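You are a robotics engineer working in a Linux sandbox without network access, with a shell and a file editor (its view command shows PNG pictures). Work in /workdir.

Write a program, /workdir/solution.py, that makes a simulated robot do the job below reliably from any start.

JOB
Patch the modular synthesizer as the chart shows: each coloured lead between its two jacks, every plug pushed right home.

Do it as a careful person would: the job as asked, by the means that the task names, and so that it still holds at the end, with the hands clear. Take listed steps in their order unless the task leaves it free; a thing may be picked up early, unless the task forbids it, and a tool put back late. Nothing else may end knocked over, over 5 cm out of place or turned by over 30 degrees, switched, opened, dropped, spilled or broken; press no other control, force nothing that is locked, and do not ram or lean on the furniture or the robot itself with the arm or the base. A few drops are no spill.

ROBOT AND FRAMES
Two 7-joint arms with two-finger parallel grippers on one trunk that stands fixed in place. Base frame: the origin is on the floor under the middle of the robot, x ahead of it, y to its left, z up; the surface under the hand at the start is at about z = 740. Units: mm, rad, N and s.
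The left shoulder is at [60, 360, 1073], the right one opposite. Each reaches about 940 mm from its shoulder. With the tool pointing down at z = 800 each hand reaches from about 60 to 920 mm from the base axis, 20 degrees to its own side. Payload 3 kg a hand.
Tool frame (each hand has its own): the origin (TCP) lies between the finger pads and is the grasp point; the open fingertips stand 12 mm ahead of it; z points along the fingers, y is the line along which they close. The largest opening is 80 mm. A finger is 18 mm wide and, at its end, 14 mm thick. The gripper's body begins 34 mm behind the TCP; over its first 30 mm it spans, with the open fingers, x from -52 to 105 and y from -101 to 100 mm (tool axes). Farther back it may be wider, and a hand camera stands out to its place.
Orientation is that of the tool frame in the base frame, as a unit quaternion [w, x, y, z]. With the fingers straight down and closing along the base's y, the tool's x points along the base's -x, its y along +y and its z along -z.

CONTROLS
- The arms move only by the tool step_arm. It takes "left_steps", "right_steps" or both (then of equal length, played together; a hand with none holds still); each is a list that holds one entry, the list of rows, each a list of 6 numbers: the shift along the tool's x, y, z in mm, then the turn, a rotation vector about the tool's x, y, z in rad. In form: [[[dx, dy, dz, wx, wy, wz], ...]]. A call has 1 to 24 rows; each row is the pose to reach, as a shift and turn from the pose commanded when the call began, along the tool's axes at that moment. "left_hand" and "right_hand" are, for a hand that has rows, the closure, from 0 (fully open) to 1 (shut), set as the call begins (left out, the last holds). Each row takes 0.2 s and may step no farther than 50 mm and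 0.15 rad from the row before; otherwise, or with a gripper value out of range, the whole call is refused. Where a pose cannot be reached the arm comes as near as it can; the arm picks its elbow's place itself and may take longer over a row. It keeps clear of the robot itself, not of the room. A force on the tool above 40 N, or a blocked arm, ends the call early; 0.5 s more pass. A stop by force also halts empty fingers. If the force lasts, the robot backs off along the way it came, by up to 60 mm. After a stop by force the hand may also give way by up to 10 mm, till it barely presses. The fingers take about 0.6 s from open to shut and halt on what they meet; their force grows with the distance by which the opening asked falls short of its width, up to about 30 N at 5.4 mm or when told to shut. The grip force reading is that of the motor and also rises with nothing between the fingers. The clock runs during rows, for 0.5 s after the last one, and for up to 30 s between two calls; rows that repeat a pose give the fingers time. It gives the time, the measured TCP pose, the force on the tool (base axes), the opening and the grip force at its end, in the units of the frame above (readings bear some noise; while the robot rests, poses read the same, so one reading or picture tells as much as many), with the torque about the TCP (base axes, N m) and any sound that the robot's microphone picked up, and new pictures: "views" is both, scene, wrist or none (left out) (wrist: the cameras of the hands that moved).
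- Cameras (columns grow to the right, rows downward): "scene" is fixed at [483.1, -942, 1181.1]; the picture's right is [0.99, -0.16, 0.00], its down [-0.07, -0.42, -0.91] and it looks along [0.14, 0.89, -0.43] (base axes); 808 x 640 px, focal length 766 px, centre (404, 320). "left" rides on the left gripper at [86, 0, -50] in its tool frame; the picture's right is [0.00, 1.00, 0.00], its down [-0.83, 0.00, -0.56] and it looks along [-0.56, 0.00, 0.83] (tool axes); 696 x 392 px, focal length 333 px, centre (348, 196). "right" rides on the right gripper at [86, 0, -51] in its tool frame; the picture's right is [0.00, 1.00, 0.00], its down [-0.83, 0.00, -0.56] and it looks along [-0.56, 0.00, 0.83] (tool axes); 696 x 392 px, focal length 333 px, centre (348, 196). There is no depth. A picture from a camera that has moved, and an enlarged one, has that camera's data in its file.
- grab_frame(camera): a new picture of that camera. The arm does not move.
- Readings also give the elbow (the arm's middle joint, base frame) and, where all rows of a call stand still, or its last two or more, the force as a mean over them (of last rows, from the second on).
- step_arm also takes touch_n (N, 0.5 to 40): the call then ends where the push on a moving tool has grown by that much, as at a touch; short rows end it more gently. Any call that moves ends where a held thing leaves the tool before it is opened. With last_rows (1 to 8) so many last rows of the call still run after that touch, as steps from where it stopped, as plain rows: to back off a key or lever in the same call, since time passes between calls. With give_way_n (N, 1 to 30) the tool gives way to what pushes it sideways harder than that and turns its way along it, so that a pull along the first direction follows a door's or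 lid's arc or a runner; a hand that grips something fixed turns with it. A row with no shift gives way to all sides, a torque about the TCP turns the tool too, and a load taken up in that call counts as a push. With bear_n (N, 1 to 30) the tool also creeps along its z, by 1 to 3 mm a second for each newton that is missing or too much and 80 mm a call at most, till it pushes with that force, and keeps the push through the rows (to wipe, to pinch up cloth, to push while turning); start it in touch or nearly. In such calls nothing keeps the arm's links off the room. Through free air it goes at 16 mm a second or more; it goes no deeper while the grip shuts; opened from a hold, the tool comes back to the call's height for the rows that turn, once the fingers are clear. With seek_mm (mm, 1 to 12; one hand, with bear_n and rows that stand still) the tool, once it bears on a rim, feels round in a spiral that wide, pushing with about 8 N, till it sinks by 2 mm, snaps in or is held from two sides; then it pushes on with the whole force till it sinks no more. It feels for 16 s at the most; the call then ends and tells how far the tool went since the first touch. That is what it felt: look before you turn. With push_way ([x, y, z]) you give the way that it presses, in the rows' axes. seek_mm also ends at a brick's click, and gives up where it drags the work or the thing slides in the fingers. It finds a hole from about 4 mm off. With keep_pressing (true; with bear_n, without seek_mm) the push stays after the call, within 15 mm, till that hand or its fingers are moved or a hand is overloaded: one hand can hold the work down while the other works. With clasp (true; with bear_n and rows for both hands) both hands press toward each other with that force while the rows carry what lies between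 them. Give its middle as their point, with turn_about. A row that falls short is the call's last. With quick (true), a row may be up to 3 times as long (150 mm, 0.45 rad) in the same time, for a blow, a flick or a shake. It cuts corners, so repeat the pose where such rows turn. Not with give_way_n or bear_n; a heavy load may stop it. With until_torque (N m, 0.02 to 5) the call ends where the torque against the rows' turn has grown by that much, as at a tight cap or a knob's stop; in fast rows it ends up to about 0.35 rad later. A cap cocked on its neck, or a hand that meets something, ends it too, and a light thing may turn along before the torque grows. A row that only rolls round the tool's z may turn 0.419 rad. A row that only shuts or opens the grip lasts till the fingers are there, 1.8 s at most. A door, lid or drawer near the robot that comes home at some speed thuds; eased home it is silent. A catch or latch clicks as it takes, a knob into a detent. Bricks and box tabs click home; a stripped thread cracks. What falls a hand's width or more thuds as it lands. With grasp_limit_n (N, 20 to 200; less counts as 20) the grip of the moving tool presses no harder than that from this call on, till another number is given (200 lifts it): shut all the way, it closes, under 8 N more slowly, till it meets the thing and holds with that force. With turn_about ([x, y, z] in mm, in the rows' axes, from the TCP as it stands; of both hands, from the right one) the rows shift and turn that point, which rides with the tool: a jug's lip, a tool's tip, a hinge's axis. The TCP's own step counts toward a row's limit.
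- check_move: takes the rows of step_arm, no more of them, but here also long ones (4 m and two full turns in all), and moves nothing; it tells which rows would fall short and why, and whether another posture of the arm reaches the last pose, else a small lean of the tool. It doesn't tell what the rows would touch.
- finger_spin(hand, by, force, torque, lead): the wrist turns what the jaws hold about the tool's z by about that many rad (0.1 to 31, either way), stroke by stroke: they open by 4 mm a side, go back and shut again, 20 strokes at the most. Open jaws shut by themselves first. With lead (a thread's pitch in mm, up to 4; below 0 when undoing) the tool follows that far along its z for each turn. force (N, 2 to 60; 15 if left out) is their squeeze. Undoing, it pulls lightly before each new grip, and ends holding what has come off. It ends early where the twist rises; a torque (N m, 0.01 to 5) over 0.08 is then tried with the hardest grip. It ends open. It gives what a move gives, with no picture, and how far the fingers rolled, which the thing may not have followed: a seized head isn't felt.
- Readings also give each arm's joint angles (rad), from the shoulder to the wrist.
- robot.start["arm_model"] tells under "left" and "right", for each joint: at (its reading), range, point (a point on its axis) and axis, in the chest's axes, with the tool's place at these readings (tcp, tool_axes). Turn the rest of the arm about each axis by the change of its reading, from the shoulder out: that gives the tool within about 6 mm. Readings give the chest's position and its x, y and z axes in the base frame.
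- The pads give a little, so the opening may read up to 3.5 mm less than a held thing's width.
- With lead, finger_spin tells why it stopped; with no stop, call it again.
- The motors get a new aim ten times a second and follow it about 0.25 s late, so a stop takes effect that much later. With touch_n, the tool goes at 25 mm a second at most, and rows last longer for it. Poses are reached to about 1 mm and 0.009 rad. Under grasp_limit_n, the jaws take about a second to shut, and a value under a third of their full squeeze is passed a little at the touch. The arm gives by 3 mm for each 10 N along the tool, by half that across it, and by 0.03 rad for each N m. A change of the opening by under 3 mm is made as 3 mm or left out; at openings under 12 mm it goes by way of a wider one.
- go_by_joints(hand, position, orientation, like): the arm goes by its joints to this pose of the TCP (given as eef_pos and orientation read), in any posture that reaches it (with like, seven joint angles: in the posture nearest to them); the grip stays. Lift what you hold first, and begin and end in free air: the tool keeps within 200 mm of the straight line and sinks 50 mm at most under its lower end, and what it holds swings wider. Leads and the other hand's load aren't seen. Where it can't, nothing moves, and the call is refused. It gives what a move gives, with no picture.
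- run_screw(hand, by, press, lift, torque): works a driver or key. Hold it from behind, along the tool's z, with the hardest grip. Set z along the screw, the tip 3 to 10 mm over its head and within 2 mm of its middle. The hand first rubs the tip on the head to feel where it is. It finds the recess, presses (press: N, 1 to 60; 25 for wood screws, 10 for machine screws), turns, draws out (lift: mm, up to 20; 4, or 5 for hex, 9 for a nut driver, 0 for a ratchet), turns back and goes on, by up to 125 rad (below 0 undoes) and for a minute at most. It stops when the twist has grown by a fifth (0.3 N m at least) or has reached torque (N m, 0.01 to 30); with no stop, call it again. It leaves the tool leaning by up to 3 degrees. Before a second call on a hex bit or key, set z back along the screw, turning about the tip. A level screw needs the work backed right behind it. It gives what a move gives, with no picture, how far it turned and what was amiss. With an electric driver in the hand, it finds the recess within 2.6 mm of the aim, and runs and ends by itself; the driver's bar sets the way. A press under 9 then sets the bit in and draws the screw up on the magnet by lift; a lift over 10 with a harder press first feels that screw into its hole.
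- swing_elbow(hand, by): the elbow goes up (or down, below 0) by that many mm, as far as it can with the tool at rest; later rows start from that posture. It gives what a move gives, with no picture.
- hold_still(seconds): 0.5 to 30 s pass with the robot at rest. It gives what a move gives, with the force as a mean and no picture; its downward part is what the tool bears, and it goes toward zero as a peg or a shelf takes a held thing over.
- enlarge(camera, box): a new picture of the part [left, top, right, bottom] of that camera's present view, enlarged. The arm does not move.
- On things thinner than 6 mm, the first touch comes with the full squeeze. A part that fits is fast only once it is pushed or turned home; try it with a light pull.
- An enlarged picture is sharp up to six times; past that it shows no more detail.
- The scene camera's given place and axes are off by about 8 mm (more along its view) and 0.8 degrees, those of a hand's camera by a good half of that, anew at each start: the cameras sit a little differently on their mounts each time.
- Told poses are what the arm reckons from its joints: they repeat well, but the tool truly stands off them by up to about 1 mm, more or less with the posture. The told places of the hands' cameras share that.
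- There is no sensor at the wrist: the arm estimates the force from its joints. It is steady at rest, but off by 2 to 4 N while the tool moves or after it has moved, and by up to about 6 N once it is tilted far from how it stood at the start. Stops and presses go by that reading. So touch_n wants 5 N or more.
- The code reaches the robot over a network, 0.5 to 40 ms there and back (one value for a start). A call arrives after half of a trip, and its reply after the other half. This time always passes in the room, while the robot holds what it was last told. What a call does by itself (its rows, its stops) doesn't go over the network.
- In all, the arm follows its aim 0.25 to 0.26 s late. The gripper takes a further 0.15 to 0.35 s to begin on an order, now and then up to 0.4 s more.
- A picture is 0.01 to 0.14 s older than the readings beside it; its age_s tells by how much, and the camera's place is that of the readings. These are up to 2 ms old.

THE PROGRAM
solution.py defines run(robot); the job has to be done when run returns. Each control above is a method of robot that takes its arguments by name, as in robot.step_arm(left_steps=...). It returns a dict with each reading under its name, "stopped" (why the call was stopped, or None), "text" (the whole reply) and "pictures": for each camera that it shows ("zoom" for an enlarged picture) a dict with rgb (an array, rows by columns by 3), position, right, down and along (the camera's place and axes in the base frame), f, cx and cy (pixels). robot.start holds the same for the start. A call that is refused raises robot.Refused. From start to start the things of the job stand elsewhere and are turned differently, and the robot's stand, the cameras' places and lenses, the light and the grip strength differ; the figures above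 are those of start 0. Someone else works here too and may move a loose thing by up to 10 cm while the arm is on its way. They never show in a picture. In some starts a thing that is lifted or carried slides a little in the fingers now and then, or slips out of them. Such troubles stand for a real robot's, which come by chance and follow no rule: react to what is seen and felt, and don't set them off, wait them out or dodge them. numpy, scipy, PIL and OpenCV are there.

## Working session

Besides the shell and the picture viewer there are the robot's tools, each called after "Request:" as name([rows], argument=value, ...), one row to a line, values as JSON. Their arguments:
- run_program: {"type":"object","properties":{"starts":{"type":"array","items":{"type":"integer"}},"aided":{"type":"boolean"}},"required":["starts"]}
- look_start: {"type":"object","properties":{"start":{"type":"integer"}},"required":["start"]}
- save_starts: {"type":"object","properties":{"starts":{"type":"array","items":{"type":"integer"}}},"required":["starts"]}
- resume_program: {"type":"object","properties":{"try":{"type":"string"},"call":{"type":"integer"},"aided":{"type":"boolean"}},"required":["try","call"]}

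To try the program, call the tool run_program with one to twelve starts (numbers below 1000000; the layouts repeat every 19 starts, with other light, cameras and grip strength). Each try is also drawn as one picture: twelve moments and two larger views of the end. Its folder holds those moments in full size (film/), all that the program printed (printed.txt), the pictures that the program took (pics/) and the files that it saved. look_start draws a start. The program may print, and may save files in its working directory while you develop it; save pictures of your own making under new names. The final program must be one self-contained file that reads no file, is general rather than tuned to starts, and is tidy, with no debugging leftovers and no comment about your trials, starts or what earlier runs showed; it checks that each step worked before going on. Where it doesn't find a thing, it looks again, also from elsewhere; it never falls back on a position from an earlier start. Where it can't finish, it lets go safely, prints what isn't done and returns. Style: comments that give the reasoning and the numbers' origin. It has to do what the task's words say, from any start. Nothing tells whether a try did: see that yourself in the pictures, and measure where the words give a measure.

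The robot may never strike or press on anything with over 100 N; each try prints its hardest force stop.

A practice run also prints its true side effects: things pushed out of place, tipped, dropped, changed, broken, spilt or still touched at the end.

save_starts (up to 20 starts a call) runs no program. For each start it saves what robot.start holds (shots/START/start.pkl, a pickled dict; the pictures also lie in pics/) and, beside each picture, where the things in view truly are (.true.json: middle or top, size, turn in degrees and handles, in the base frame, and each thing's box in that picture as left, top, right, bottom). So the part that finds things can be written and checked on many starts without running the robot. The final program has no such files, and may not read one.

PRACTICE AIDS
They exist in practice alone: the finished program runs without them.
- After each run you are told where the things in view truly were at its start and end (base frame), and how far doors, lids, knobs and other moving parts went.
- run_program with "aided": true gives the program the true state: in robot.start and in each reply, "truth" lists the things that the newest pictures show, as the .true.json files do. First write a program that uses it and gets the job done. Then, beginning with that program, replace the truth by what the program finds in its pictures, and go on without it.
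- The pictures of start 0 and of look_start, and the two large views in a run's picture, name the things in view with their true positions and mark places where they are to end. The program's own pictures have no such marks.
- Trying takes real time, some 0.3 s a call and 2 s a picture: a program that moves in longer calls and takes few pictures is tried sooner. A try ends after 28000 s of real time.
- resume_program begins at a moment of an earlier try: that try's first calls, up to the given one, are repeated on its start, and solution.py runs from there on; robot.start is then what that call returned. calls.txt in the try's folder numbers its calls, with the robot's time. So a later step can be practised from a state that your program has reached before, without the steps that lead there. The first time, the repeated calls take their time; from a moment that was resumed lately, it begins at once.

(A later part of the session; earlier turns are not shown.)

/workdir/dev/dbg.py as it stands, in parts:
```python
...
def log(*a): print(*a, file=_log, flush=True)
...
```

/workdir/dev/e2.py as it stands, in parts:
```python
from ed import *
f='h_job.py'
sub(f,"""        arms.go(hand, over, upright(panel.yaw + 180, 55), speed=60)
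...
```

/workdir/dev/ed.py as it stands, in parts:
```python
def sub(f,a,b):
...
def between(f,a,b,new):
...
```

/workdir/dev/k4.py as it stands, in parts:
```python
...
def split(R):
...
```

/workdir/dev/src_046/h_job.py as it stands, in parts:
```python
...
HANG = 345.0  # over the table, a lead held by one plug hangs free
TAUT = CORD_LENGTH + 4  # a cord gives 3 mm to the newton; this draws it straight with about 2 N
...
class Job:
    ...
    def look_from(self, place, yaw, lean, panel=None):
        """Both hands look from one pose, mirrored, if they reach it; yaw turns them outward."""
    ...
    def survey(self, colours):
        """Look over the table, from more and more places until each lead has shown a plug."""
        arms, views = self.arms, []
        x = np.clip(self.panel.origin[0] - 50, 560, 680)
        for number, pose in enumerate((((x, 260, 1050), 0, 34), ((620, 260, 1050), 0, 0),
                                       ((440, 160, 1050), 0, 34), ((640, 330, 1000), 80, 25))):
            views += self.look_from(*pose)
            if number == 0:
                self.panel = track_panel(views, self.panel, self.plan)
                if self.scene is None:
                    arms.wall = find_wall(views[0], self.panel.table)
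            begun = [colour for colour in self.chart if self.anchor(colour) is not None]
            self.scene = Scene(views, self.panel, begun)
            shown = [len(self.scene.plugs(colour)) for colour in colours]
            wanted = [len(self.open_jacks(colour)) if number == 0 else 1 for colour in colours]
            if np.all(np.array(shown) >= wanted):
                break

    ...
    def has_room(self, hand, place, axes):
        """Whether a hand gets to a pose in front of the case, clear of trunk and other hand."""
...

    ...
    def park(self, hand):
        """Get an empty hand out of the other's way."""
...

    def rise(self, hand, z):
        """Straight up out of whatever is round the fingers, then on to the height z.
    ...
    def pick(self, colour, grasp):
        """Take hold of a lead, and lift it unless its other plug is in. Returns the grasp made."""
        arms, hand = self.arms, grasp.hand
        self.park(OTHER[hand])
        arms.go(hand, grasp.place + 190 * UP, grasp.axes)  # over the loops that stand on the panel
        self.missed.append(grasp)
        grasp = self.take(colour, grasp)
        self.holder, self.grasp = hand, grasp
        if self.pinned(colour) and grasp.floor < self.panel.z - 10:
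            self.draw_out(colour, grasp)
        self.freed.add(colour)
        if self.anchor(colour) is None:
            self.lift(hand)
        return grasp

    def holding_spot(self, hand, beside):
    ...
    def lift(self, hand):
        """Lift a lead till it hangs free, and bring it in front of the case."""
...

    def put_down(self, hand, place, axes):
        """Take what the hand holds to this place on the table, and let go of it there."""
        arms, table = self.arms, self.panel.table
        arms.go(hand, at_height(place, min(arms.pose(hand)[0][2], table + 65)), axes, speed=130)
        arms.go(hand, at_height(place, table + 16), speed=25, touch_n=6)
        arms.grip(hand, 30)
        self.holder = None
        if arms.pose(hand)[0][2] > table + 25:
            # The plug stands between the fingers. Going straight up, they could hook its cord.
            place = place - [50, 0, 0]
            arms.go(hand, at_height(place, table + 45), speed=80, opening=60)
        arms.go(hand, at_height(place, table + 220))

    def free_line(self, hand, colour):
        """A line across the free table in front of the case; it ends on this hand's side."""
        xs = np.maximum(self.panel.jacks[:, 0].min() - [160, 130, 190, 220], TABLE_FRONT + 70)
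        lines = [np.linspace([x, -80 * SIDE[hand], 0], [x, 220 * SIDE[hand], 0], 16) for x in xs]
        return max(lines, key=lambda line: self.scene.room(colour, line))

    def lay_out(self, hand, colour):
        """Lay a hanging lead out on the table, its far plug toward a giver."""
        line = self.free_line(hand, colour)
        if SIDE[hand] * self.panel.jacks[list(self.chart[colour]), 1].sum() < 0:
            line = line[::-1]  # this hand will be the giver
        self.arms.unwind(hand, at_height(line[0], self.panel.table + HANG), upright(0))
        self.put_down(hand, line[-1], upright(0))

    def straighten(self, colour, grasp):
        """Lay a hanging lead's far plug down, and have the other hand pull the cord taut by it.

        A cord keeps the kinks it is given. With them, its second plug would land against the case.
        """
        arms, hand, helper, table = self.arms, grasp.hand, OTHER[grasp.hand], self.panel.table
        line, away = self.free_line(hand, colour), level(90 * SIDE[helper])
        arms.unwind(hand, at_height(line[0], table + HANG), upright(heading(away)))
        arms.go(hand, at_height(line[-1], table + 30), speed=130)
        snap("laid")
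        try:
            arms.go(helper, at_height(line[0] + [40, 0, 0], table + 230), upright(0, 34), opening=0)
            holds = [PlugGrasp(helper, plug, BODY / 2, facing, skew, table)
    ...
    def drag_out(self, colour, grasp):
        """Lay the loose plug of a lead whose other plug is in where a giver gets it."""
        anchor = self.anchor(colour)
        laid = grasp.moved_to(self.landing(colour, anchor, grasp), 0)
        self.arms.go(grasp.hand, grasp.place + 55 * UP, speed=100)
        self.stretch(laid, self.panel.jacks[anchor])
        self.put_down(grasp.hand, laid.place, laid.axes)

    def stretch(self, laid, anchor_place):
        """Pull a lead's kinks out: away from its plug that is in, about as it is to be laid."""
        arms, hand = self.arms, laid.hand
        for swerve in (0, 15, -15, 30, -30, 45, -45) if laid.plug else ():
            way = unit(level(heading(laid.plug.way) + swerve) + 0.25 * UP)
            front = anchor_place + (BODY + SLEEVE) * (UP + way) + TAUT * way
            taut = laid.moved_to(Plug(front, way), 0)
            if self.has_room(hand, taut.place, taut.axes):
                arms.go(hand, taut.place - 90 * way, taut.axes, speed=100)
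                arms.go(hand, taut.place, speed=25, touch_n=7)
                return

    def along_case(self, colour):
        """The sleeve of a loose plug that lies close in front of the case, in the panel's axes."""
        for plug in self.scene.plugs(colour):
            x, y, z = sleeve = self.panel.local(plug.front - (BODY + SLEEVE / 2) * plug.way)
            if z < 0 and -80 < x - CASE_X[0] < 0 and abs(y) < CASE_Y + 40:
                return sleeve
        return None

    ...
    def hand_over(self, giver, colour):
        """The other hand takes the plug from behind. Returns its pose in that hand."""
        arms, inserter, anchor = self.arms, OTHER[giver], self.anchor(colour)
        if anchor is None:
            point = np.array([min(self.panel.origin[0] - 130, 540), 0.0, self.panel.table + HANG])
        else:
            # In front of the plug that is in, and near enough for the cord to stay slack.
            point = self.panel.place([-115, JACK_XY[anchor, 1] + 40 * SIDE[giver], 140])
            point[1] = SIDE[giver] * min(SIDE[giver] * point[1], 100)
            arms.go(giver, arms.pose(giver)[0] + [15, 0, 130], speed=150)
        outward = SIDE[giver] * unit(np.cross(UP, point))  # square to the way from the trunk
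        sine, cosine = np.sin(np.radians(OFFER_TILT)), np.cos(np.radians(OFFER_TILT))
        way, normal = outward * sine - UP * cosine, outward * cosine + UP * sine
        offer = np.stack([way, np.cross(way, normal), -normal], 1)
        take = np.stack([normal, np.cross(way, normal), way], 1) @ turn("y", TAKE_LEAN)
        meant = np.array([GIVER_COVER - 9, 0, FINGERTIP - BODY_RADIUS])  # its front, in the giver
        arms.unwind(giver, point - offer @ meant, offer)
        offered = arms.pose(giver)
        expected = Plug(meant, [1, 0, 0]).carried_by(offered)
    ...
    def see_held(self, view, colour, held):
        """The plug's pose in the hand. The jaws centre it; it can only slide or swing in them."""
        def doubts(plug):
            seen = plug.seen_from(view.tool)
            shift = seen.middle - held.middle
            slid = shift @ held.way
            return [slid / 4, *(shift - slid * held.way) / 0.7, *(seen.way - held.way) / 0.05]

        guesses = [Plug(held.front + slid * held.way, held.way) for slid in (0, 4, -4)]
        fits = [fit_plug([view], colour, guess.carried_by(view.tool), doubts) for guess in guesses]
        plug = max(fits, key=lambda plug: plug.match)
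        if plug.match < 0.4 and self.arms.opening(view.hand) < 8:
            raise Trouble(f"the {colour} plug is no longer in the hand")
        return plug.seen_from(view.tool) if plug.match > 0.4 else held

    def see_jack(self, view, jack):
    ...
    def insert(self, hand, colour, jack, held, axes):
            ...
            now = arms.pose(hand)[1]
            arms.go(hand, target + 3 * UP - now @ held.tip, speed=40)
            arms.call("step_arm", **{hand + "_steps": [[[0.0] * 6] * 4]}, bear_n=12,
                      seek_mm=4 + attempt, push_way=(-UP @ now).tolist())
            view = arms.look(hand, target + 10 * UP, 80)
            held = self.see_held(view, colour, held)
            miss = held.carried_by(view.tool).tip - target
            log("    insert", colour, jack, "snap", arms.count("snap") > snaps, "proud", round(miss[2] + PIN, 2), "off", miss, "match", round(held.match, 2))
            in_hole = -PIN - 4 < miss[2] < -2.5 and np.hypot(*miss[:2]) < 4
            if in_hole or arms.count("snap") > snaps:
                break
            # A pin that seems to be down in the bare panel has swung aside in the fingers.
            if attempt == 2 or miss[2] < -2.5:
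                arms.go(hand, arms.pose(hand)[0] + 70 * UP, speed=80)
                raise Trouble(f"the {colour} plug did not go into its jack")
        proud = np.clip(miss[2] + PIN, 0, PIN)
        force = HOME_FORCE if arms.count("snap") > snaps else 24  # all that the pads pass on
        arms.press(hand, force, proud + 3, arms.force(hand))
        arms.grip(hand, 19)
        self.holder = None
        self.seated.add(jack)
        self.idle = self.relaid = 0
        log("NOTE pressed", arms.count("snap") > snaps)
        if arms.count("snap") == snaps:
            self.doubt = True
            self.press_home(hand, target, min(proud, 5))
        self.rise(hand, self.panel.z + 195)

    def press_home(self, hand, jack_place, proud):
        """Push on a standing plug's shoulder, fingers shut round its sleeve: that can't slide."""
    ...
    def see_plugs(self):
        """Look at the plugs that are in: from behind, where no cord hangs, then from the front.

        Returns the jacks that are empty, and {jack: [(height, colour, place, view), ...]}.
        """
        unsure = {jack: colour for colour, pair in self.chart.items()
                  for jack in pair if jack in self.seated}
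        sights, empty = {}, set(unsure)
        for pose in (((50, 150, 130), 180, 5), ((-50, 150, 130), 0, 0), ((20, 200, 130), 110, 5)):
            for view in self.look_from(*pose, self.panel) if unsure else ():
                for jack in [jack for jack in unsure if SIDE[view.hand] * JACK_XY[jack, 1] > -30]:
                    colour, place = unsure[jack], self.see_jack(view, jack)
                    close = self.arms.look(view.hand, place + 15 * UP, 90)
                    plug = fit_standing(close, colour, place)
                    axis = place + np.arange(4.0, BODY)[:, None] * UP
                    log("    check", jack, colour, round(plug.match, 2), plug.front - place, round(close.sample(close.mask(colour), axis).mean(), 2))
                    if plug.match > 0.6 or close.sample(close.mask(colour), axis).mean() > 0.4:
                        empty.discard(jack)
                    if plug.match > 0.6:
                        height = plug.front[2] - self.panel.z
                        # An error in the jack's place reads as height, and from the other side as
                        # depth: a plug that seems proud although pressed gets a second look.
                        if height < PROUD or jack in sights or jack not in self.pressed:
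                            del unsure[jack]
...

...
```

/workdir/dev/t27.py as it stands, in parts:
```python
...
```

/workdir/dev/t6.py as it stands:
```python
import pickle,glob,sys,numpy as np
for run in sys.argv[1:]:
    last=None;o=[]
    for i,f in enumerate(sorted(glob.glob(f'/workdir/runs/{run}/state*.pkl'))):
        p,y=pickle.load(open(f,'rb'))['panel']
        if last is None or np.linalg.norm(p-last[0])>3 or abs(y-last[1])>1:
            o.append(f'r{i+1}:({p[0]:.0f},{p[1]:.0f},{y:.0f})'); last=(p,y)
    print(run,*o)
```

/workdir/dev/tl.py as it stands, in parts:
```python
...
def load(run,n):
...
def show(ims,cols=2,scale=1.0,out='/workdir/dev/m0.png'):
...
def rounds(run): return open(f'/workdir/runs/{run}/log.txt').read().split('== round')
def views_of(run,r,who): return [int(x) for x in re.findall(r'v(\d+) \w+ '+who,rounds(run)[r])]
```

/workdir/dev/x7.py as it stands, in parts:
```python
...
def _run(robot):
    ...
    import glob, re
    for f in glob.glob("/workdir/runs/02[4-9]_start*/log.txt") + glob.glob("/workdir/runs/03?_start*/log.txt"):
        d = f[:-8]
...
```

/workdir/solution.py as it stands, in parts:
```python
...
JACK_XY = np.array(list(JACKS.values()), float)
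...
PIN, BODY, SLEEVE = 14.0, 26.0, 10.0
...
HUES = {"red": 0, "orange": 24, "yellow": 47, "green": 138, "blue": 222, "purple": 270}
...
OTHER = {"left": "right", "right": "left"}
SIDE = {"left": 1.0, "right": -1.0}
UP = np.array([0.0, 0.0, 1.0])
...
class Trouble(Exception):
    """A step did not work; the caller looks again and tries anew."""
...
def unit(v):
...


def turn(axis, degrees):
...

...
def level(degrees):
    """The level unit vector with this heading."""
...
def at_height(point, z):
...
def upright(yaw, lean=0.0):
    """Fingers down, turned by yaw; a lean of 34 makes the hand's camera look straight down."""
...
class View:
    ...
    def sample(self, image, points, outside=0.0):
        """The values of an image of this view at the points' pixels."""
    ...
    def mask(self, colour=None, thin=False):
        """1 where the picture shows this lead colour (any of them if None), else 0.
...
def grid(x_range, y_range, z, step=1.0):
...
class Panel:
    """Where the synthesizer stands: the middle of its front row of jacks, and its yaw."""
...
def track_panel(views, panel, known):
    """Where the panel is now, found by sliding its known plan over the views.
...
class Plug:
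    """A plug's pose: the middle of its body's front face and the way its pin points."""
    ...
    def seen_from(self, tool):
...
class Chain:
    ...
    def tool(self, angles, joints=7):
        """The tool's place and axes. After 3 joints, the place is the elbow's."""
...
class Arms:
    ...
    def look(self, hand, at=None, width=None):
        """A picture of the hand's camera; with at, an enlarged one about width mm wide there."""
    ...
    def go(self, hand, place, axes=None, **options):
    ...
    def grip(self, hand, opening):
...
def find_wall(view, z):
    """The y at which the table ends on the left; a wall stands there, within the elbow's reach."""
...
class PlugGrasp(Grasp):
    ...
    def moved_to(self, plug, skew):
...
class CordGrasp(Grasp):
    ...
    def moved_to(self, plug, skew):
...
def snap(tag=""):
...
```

```bash
cd /workdir; python3 dev/t6.py $(ls runs | grep -E '^04[46]_'); python3 - <<'E'
import re,glob,pickle,numpy as np
for d in sorted(glob.glob('runs/04[0-46]_start*')+glob.glob('runs/03[6-9]_start*')):
    try: r=open(d+'/log.txt').read().split('== round')
    except: continue
    st=sorted(glob.glob(d+'/state*.pkl'))
    for k,t in enumerate(r):
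        ls=[l for l in t.split('\n') if ' stretch ' in l and 'touch_n' in l]
        if ls and k+1<len(st):
            a=pickle.load(open(st[k],'rb'))['panel']; b=pickle.load(open(st[k+1],'rb'))['panel']
            print(d[5:],k,re.search(r'anchor \w+',t)[0],re.search(r'F=\[[^]]*\]',ls[-1])[0],'STOP' if 'stopped' in ls[-1] else '',(b[0]-a[0]).round()[:2],round(b[1]-a[1]))
E
```

```text
044_start20 r1:(591,38,6) r14:(585,38,6)
044_start22 r1:(609,-11,2)
044_start23 r1:(683,1,-2)
044_start24 r1:(656,-56,1)
044_start27 r1:(607,-58,1)
044_start34 r1:(659,41,2) r13:(665,45,-0)
044_start35 r1:(615,-50,-12) r5:(611,-48,-13) r6:(618,-55,-10)
044_start44 r1:(674,-3,-10)
044_start51 r1:(613,35,-1)
044_start68 r1:(682,-71,-3) r4:(686,-75,-2)
044_start69 r1:(674,-63,0) r10:(670,-63,-0)
044_start76 r1:(607,-2,1) r2:(601,-6,3) r10:(597,-8,5) r12:(591,-11,6)
046_start102 r1:(622,34,0) r8:(618,34,1) r13:(612,22,4)
046_start104 r1:(656,52,-4) r6:(660,48,-2)
046_start107 r1:(674,-63,0) r12:(670,-65,-1)
046_start108 r1:(614,36,-1)
046_start110 r1:(659,41,2) r10:(644,33,7)
046_start111 r1:(614,-50,-12) r6:(621,-58,-9)
046_start112 r1:(687,-67,13) r3:(681,-73,16) r4:(681,-89,18)
046_start113 r1:(594,-19,-0)
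046_start114 r1:(607,-2,1) r11:(625,0,-4)
046_start116 r1:(680,-5,-1)
046_start20 r1:(591,38,6) r13:(566,34,14)
046_start68 r1:(682,-70,-3) r4:(688,-73,-2) r11:(696,-79,1) r23:(652,-128,13)
044_start20 12 anchor 3 F=[ 2.   0.4 -0.4]  [-6. -1.] 0
044_start27 8 anchor 7 F=[ 3.7 -0.1 -0.1]  [0. 0.] 0
044_start27 11 anchor 11 F=[ 3.7  1.1 -0.8]  [0. 0.] 0
044_start76 2 anchor 11 F=[ 2.9 -1.1 -0.2]  [0. 0.] 0
046_start114 4 anchor 11 F=[ 1.7 -0.5  0.2]  [0. 0.] 0
046_start20 11 anchor 3 F=[ 3.1  3.3 -1.2]  [-26.  -5.] 8
046_start20 13 anchor 3 F=[ 3.3  2.7 -2.9]  [0. 0.] 0
046_start20 14 anchor 3 F=[ 4.1  2.6 -1.4]  [0. 0.] 0
046_start20 15 anchor 3 F=[1.9 0.8 0.3]  [0. 0.] 0
046_start68 21 anchor 6 F=[ 0.2  0.4 -1.2] STOP [-43. -49.] 12
```

```bash
cd /workdir/dev; python3 t27.py 046_start20:11 046_start20:12 046_start20:15 046_start20:17 046_start20:18 046_start20:20 046_start20:22 046_start20:25 2>&1 | tail -3; cd ..;  python3 - <<'E'
import re
r=open('runs/046_start20/log.txt').read().split('== round')
def pr(k,skip=('look_from','aim ','straddle','touch_down','relax'),q=False):
    print('--- round',k)
    for l in r[k].split('\n'):
        if re.match(r'    v\d+',l) or any(w in l for w in skip): continue
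        l=re.sub(' +',' ',l); l=re.sub(r"\{'(left|right)_hand[^}]*\}|\{'hand[^}]*\}| t=[\d.]+",'',l)
        print((l if q else re.sub(r' q=\[[^]]*\]| ey=-?\d+','',l))[:120])
pr(17); pr(21)
E
```

```text
--- round 17
 17 after call 682, real 3159 s, cpu 135 s, seated [1, 5, 6, 8, 10, 11, 12, 15]
ROUND yellow anchor None jack None ('left', array([643.2, 357.7, 741.6]), 84, 0, False) pinned False
 c696 unwind R p=[ 430.2 -470.3 1150.1] F=[ 2.2 0.8 -1.5] op=0.0  
 c697 pick L p=[643. 357.6 942. ] F=[-0.5 0. 1.2] op=2.2 
 c707 take L p=[635.1 357.4 752.1] F=[-0.7 -1.4 1.2] op=2.4  
 c708 lift L p=[ 633.9 356.6 1084.4] F=[ 0.3 -0.5 -1. ] op=2.2 
 c709 lift L p=[ 419.1 358. 1084.8] F=[1. 0.4 0.2] op=2.2 
 c710 unwind L p=[ 415.1 -79.9 1084.8] F=[0.8 1. 0.4] op=2.2  
 c711 put_down L p=[414.3 219.6 804.5] F=[ 0.2 -1. 1.6] op=2.2 
 c712 put_down L p=[414.6 220. 756. ] F=[ 0. -0.1 2.2] op=2.2 {'touch_n': 6} 
 c713 put_down L p=[414.4 220.1 755.9] F=[0.2 0. 0.1] op=30.2  
 c714 put_down L p=[414.4 221.1 959.3] F=[-0.7 0. -0.8] op=30.2 

--- round 21
 21 after call 851, real 4044 s, cpu 166 s, seated [1, 5, 6, 7, 8, 10, 11, 12, 13, 15]
ROUND yellow anchor None jack None ('left', array([390.7, 112.8, 741.6]), -31, 0, False) pinned False
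 c855 unwind R p=[ 429.6 -470.2 1150. ] F=[ 1. 0.7 -2. ] op=0.0  
 c856 pick L p=[475.2 186.2 996.2] F=[1.3 0.4 1.2] op=0.0 
 c857 pick L p=[390.9 112.2 941.4] F=[0.9 0.5 0.5] op=0.0 
 c866 take L p=[390.4 112.6 752. ] F=[-1.1 0.9 1.1] op=2.7  
 c867 lift L p=[ 420.4 113. 1085. ] F=[ 0.3 0.9 -1.3] op=2.7 
 c868 unwind L p=[ 415.3 -79.5 1084.2] F=[ 0.2 1.4 -0.1] op=2.7  
 c869 put_down L p=[414.7 219.9 804.6] F=[-0.5 -0.7 0.9] op=2.7 
 c870 put_down L p=[415.3 220.1 756. ] F=[ 1. -0.5 1.2] op=2.7 {'touch_n': 6} 
 c871 put_down L p=[415.3 220.1 756. ] F=[ 0.1 -0.5 1.5] op=29.5  
 c872 put_down L p=[413.7 219.5 959.3] F=[0. 0.6 0.2] op=29.5 
```

View /workdir/runs/046_start20/film.png

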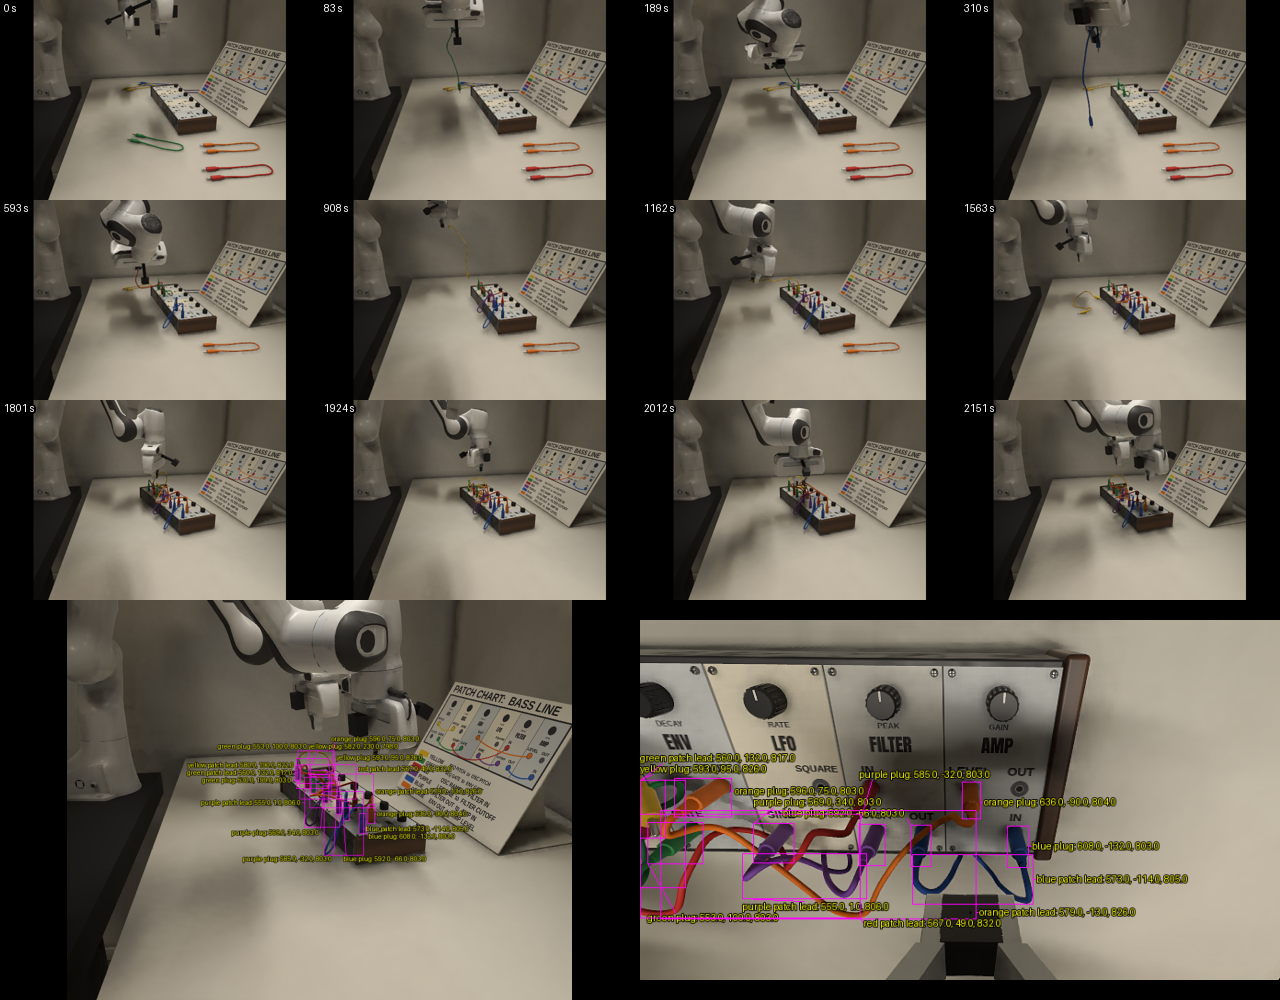

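```bash
cd /workdir/dev; python3 - <<'E'
from tl import *
run='046_start20'
ims=[]
for r in (11,12,17,18,20,21,22,25):
    vs=[load(run,n) for n in views_of(run,r,'survey')]
    v=vs[0]; v.who=f'r{r}'; ims.append(v)
show(ims,2,0.9)
r=rounds(run)
for k in (16,21,22):
  print([re.sub(r' q=\[[^]]*\]| ey=-?\d+','',re.sub(' +',' ',l))[:100] for l in r[k].split('\n') if 'look_from L' in l][:2])
E
```

```text
[" c653 t=1229.0 look_from L p=[ 559.9 259.5 1048.9] F=[ 0.4 -0.2 2.7] op=0.0 {'left_hand': 1.0, 'righ", " c671 t=1275.8 look_from L p=[471.7 205.5 939.9] F=[-1.3 0.7 0. ] op=2.2 {'left_hand': 1.0, 'right_h"]
[" c852 t=1584.4 look_from L p=[ 559.9 259.8 1048.8] F=[ 0.5 -1.1 1.7] op=0.0 {'left_hand': 1.0, 'righ"]
[" c873 t=1630.5 look_from L p=[ 560.2 259.6 1050.6] F=[-0.4 -1.8 0.1] op=0.0 {'left_hand': 1.0, 'righ", " c876 t=1634.9 look_from L p=[ 620.3 260.2 1050.3] F=[-0.4 -0.6 -0.4] op=0.0 {'left_hand': 1.0, 'rig"]
```

View /workdir/dev/m0.png

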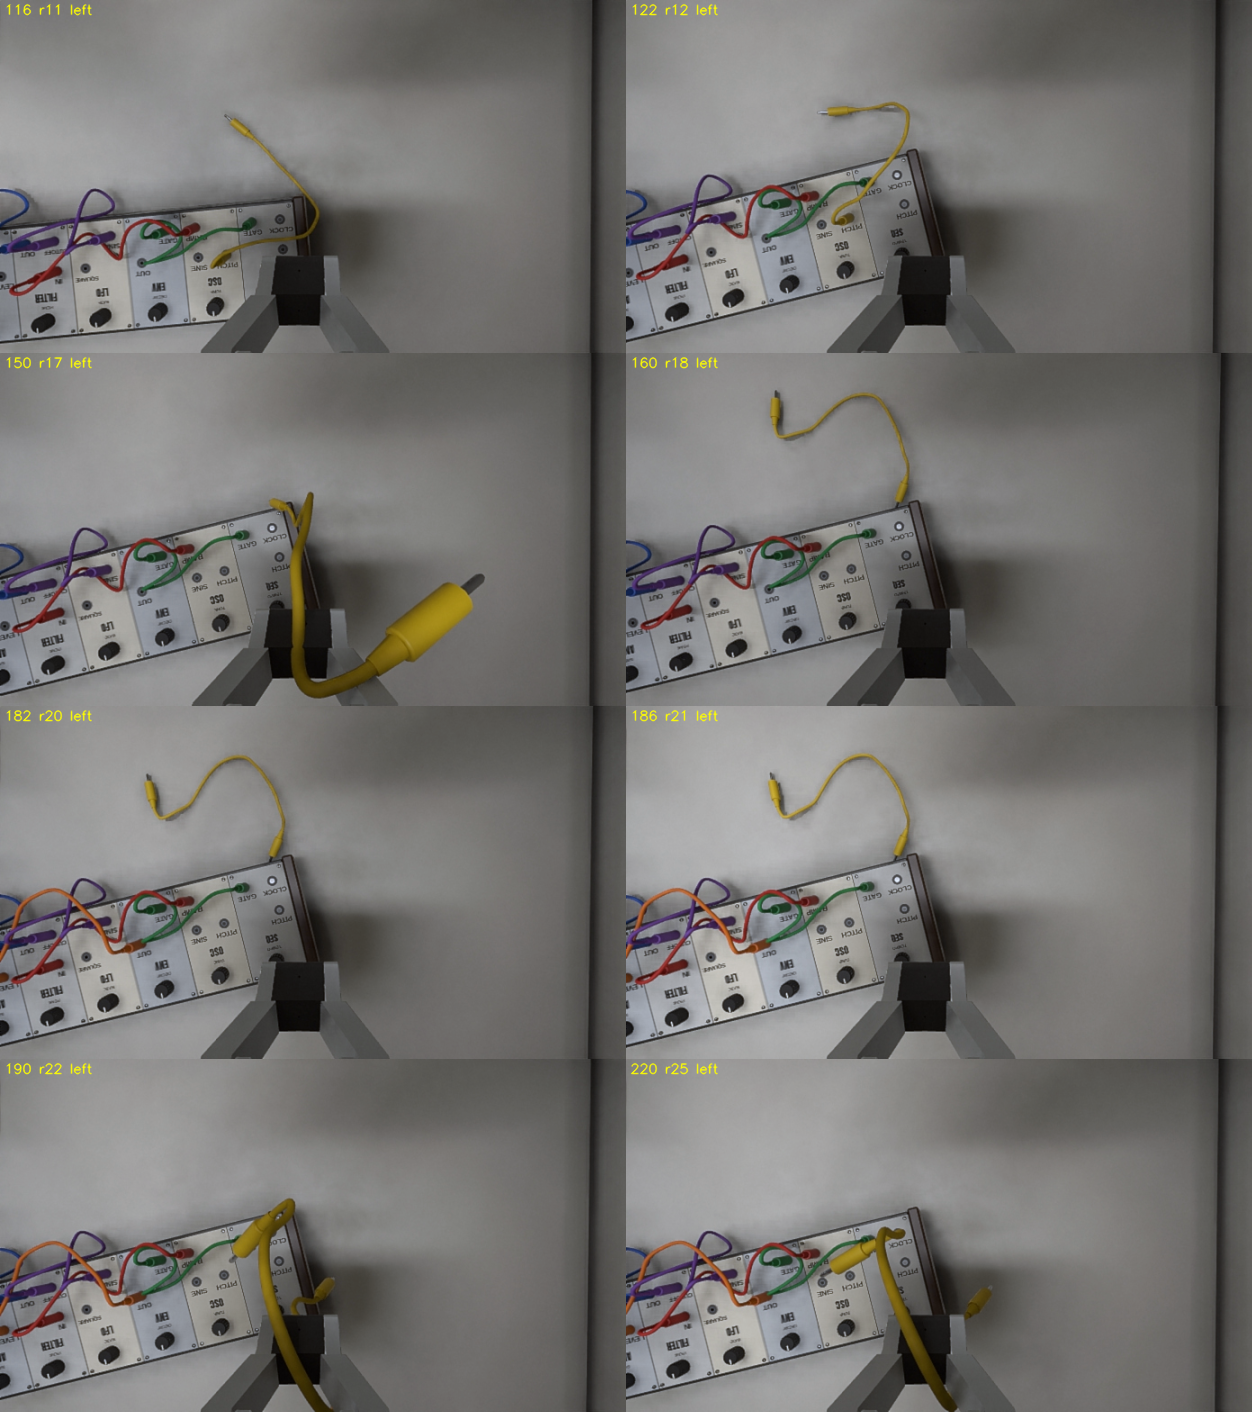

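```bash
cd /workdir/dev; ls ../runs/046_start20/*.jpg | xargs -n1 basename | tr '\n' ' '; python3 - <<'E'
from tl import *
run='046_start20'
ims=[]
for r,who in ((17,'aim'),(22,'aim'),(23,'survey')):
    ims+=[load(run,n) for n in views_of(run,r,who)][:1]
ims+=[load(run,n) for n in views_of(run,16,'see_plugs')][:1]
for f in sorted(glob.glob(f'/workdir/runs/{run}/s0[89]*trouble.jpg'))[1:5]:
    s=cv2.imread(f)[...,::-1]; ims.append(cv2.resize(s[40:320,130:630],(696,392),interpolation=cv2.INTER_CUBIC))
show(ims,2,0.9)
E
```

```text
s0543_trouble.jpg s0566_trouble.jpg s0589_trouble.jpg s0644_trouble.jpg s0847_trouble.jpg s0891_trouble.jpg s0914_trouble.jpg s0944_trouble.jpg s0962_trouble.jpg s0980_trouble.jpg s1004_trouble.jpg s1029_trouble.jpg s1061_trouble.jpg s1085_trouble.jpg s1098_trouble.jpg s1112_trouble.jpg s1142_trouble.jpg s1212_trouble.jpg 
```

View /workdir/dev/m0.png

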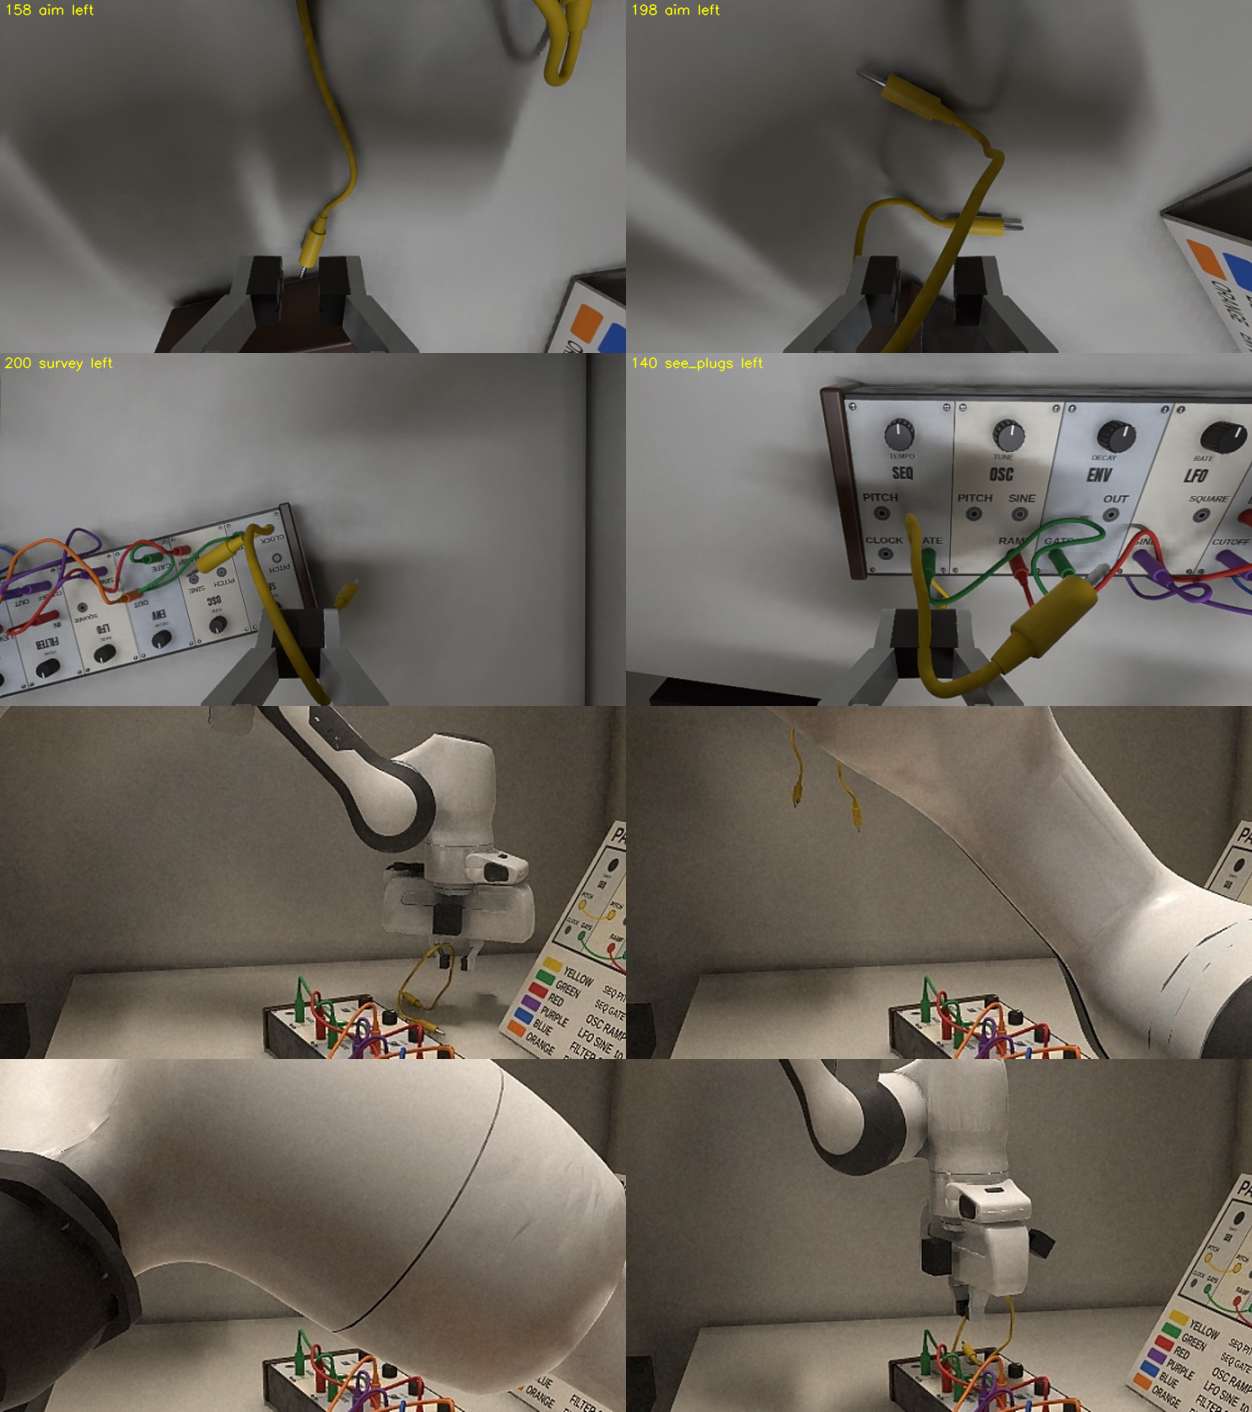

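```bash
cd /workdir/dev; cat > e3.py <<'E'
from ed import *
f='h_job.py'
sub(f,"""                    arms.wall = find_wall(views[0], self.panel.table)
""","""                    arms.wall = find_wall(views[0], self.panel.table)
                if any(self.shed(view) for view in views):
                    raise Trouble("a lead hung on a hand")
""")
sub(f,"""            arms.go(hand, at_height(place, table + 45), speed=80, opening=60)
        arms.go(hand, at_height(place, table + 220))
""","""            arms.go(hand, at_height(place, table + 45), speed=80, opening=60)
        self.rise(hand, self.panel.z + HANG)  # the fingers stay open till no cord reaches them
        arms.grip(hand, 0)
        self.shed(arms.look(hand))

    def shed(self, view):
        \"\"\"Returns whether a view shows a cord on its hand's shut fingers, and gets rid of that.

        A curled cord can hook over the slope above a pad. Tipped each way, the open hand lets it go.
        \"\"\"
        arms, hand = self.arms, view.hand
        pads = view.tool[0] + grid((-10, 11), (-9, 10), 9)[..., ::-1] @ view.tool[1].T
        share, colour = max((view.sample(view.mask(colour), pads).mean(), colour)
                            for colour in self.chart)
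        if share < 0.04:  # a cord right across them covers a quarter
            return False
        log("NOTE shed", colour, share)
        anchor = self.anchor(colour)
        place = self.panel.place([-170, 0 if anchor is None else JACK_XY[anchor, 1] / 2, 70])
        self.kinked.add(colour)
        self.park(OTHER[hand])
        arms.go(hand, place + 200 * UP, upright(0), speed=100)
        arms.go(hand, place, speed=100)
        for tip in (45, -45, 0):
            arms.go(hand, place, turn("x", tip) @ upright(0), opening=80)
            snap("tipped")
        self.rise(hand, self.panel.z + HANG)
        return True
""")
between(f,"    def stretch(self, laid, anchor_place):","    def along_case(",'''    def stretch(self, grasp, anchor_place):
        """Pull a held lead's kinks out, against its plug that is in.

        The pull goes straight out and steeply up, lest the cord bend round other plugs: it would
        then be taut too early, and drag the case.
        """
        arms, hand = self.arms, grasp.hand
        for swerve in (0, 15, -15, 30, -30) if grasp.plug else ():
            way = unit(level(self.panel.yaw + 180 + swerve) + 0.5 * UP)
            front = anchor_place + (BODY + SLEEVE) * (UP + way) + (TAUT - 8) * way
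            taut = grasp.moved_to(Plug(front, way), 0)
            if self.has_room(hand, taut.place, taut.axes):
                if not arms.go(hand, taut.place - 90 * way, taut.axes, speed=25, touch_n=8):
                    arms.go(hand, taut.place, speed=25, touch_n=6)
                return

''')
sub(f,"""        self.stretch(laid, self.panel.jacks[anchor])
""","""        self.stretch(grasp, self.panel.jacks[anchor])
""")
sub(f,"""            point[1] = SIDE[giver] * min(SIDE[giver] * point[1], 100)
""","""            point[1] = SIDE[giver] * min(SIDE[giver] * point[1], 100)
            point += max(465 - point[0], 0) * np.array([1, 0, 0.5])  # nearer, the arms can't fold
""")
sub(f,"""        return plug.seen_from(view.tool) if plug.match > 0.4 else held
""","""        return plug.seen_from(view.tool) if plug.match > 0.4 else Plug(held.front, held.way, 0.0)
""")
sub(f,"""            in_hole = -PIN - 4 < miss[2] < -2.5 and np.hypot(*miss[:2]) < 4
""","""            # A case that stands on a cord rolls along with the pin; other jacks are 34 mm away.
            leeway = 15 if held.match > 0.85 else 4
            in_hole = -PIN - 4 < miss[2] < -2.5 and np.hypot(*miss[:2]) < leeway
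""")
sub(f,"""            self.press_home(hand, target, min(proud, 5))
""","""            self.press_home(hand, target + at_height(miss, 0), min(proud, 5))
""")
sub(f,"""                self.lift(hand)
                self.lay_out(hand, self.colour)
""","""                self.kinked.add(self.colour)
                self.lift(hand)
                self.lay_out(hand, self.colour)
""")
sub(f,"""            for view in self.look_from(*pose, self.panel) if unsure else ():
                for jack""","""            views = self.look_from(*pose, self.panel) if unsure else []
            if views:
                self.panel = track_panel(views, self.panel, self.plan)
            for view in views:
                for jack""")
E
python3 e3.py; cd ..; dev/build.sh; awk 'length>100' solution.py; cd dev; cat > t40.py <<'E'
from tl import *
for d in sorted(glob.glob('/workdir/runs/04[46]_start*')):
    run=d.split('/')[-1]; out=[]; n=0; moved=[]
    R=rounds(run); sts=sorted(glob.glob(d+'/state*.pkl'))
    for r in range(1,len(R)):
        for k in views_of(run,r,'survey')[:2]:
            v=load(run,k); n+=1
            pads = v.tool[0] + grid((-10, 11), (-9, 10), 9)[..., ::-1] @ v.tool[1].T
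            s,c=max((v.sample(v.mask(c),pads).mean(),c) for c in HUES)
            if s>0.003: out.append(f'r{r}{v.hand[0]}:{c}{s:.2f}')
    r=len(R)-1; ks=views_of(run,r,'(?:see_plugs|check_plugs)'); vs=[load(run,k) for k in ks]; vs=[v for v in vs if v.f<400][:2]
    if vs:
        st=pickle.load(open(sts[-1],'rb')); p=Panel(*pickle.load(open(f'{d}/v{vs[0].n:03d}.pkl','rb'))['panel'])
        q=track_panel(vs,p,st['plan']); moved=((q.origin-p.origin).round()[:2],q.yaw-p.yaw)
    print(run,n,*out,moved,flush=True)
E
time python3 t40.py
```

```text
2079 solution.py
        A curled cord can hook over the slope above a pad. Tipped each way, the open hand lets it go.
044_start20 30 (array([0., 0.]), 0.0)
044_start22 26 (array([0., 0.]), 0.0)
044_start23 24 r8r:green0.00 (array([0., 0.]), 0.0)
044_start24 26 r4r:blue0.00 r8r:blue0.01 r11r:blue0.00 r12r:blue0.00 (array([0., 0.]), 0.0)
044_start27 28 (array([0., 0.]), 0.0)
044_start34 36 r17l:yellow0.01 (array([0., 0.]), 0.0)
044_start35 28 r2l:yellow0.00 r11l:yellow0.00 (array([0., 0.]), 0.0)
044_start44 30 (array([0., 0.]), 0.0)
044_start51 26 r10l:yellow0.00 (array([0., 0.]), 0.0)
044_start68 48 r1l:purple0.00 r3l:purple0.00 r11l:purple0.00 r12l:purple0.00 r15l:purple0.00 r16l:purple0.00 r23l:purple0.00 r24l:purple0.00 []
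044_start69 24 r2l:yellow0.00 r3l:yellow0.00 r4l:yellow0.00 r6l:yellow0.00 r10l:yellow0.00 (array([0., 0.]), 0.0)
044_start76 40 r2r:green0.00 (array([0., 0.]), 0.0)
046_start102 38 (array([0., 0.]), 0.0)
046_start104 30 (array([0., 0.]), 0.0)
046_start107 24 (array([0., 0.]), 0.0)
046_start108 34 r10l:yellow0.01 (array([0., 0.]), 0.0)
046_start110 28 r1r:orange0.00 r2r:orange0.01 r3r:orange0.01 r4r:orange0.00 r5r:orange0.00 r6r:orange0.01 r8r:orange0.00 r9r:orange0.00 r11r:orange0.01 (array([0., 0.]), 0.0)
046_start111 28 r9l:yellow0.00 (array([0., 0.]), 0.0)
046_start112 28 r1l:yellow0.01 r3l:yellow0.00 r5l:yellow0.00 r7l:yellow0.01 r8l:yellow0.01 r9l:yellow0.01 r10l:yellow0.01 r11l:yellow0.00 r12l:yellow0.00 r13l:yellow0.01 (array([0., 0.]), 0.0)
046_start113 28 (array([0., 0.]), 0.0)
046_start114 30 (array([0., 0.]), 0.0)
046_start116 28 (array([0., 0.]), 0.0)
046_start20 68 r17l:yellow0.25 r22l:yellow0.27 r23l:yellow0.26 r24l:yellow0.28 r25l:yellow0.29 (array([0., 0.]), 0.0)
046_start68 68 r1l:purple0.00 r2l:purple0.00 r10l:purple0.01 r22r:green0.24 r23l:yellow0.02 r23r:green0.25 r24l:yellow0.02 r31l:purple0.30 []
real	2m26.314s
user	2m17.044s
sys	0m2.953s
```

```bash
cd /workdir/dev; cat > e4.py <<'E'
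from ed import *
f='h_job.py'
sub(f,"if share < 0.04:","if share < 0.08:")
sub(f,"A curled cord can hook over the slope above a pad. Tipped each way, the open hand lets it go.","A curled cord can hook over the slope above a pad. Tipped each way, the open hand drops it.")
E
python3 e4.py; sed -i 's#glob.glob("/workdir/runs/02\[4-9\]_start\*/log.txt") + glob.glob("/workdir/runs/03?_start\*/log.txt")#glob.glob("/workdir/runs/046_start*/log.txt")#' x7.py; grep -n glob x7.py; cd ..; dev/build.sh; awk 'length>100' solution.py; grep -n "def shed" -A26 src/h_job.py
```

```text
6:    global STATE, START
7:    import glob, re
8:    for f in glob.glob("/workdir/runs/046_start*/log.txt"):
2079 solution.py
549:    def shed(self, view):
550-        """Returns whether a view shows a cord on its hand's shut fingers, and gets rid of that.
551-
552-        A curled cord can hook over the slope above a pad. Tipped each way, the open hand drops it.
553-        """
554-        arms, hand = self.arms, view.hand
555-        pads = view.tool[0] + grid((-10, 11), (-9, 10), 9)[..., ::-1] @ view.tool[1].T
556-        share, colour = max((view.sample(view.mask(colour), pads).mean(), colour)
557-                            for colour in self.chart)
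558-        if share < 0.08:  # a cord right across them covers a quarter
559-            return False
560-        log("NOTE shed", colour, share)
561-        anchor = self.anchor(colour)
562-        place = self.panel.place([-170, 0 if anchor is None else JACK_XY[anchor, 1] / 2, 70])
563-        self.kinked.add(colour)
564-        self.park(OTHER[hand])
565-        arms.go(hand, place + 200 * UP, upright(0), speed=100)
566-        arms.go(hand, place, speed=100)
567-        for tip in (45, -45, 0):
568-            arms.go(hand, place, turn("x", tip) @ upright(0), opening=80)
569-            snap("tipped")
570-        self.rise(hand, self.panel.z + HANG)
571-        return True
572-
573-    def free_line(self, hand, colour):
574-        """A line across the free table in front of the case; it ends on this hand's side."""
575-        xs = np.maximum(self.panel.jacks[:, 0].min() - [160, 130, 190, 220], TABLE_FRONT + 70)
```

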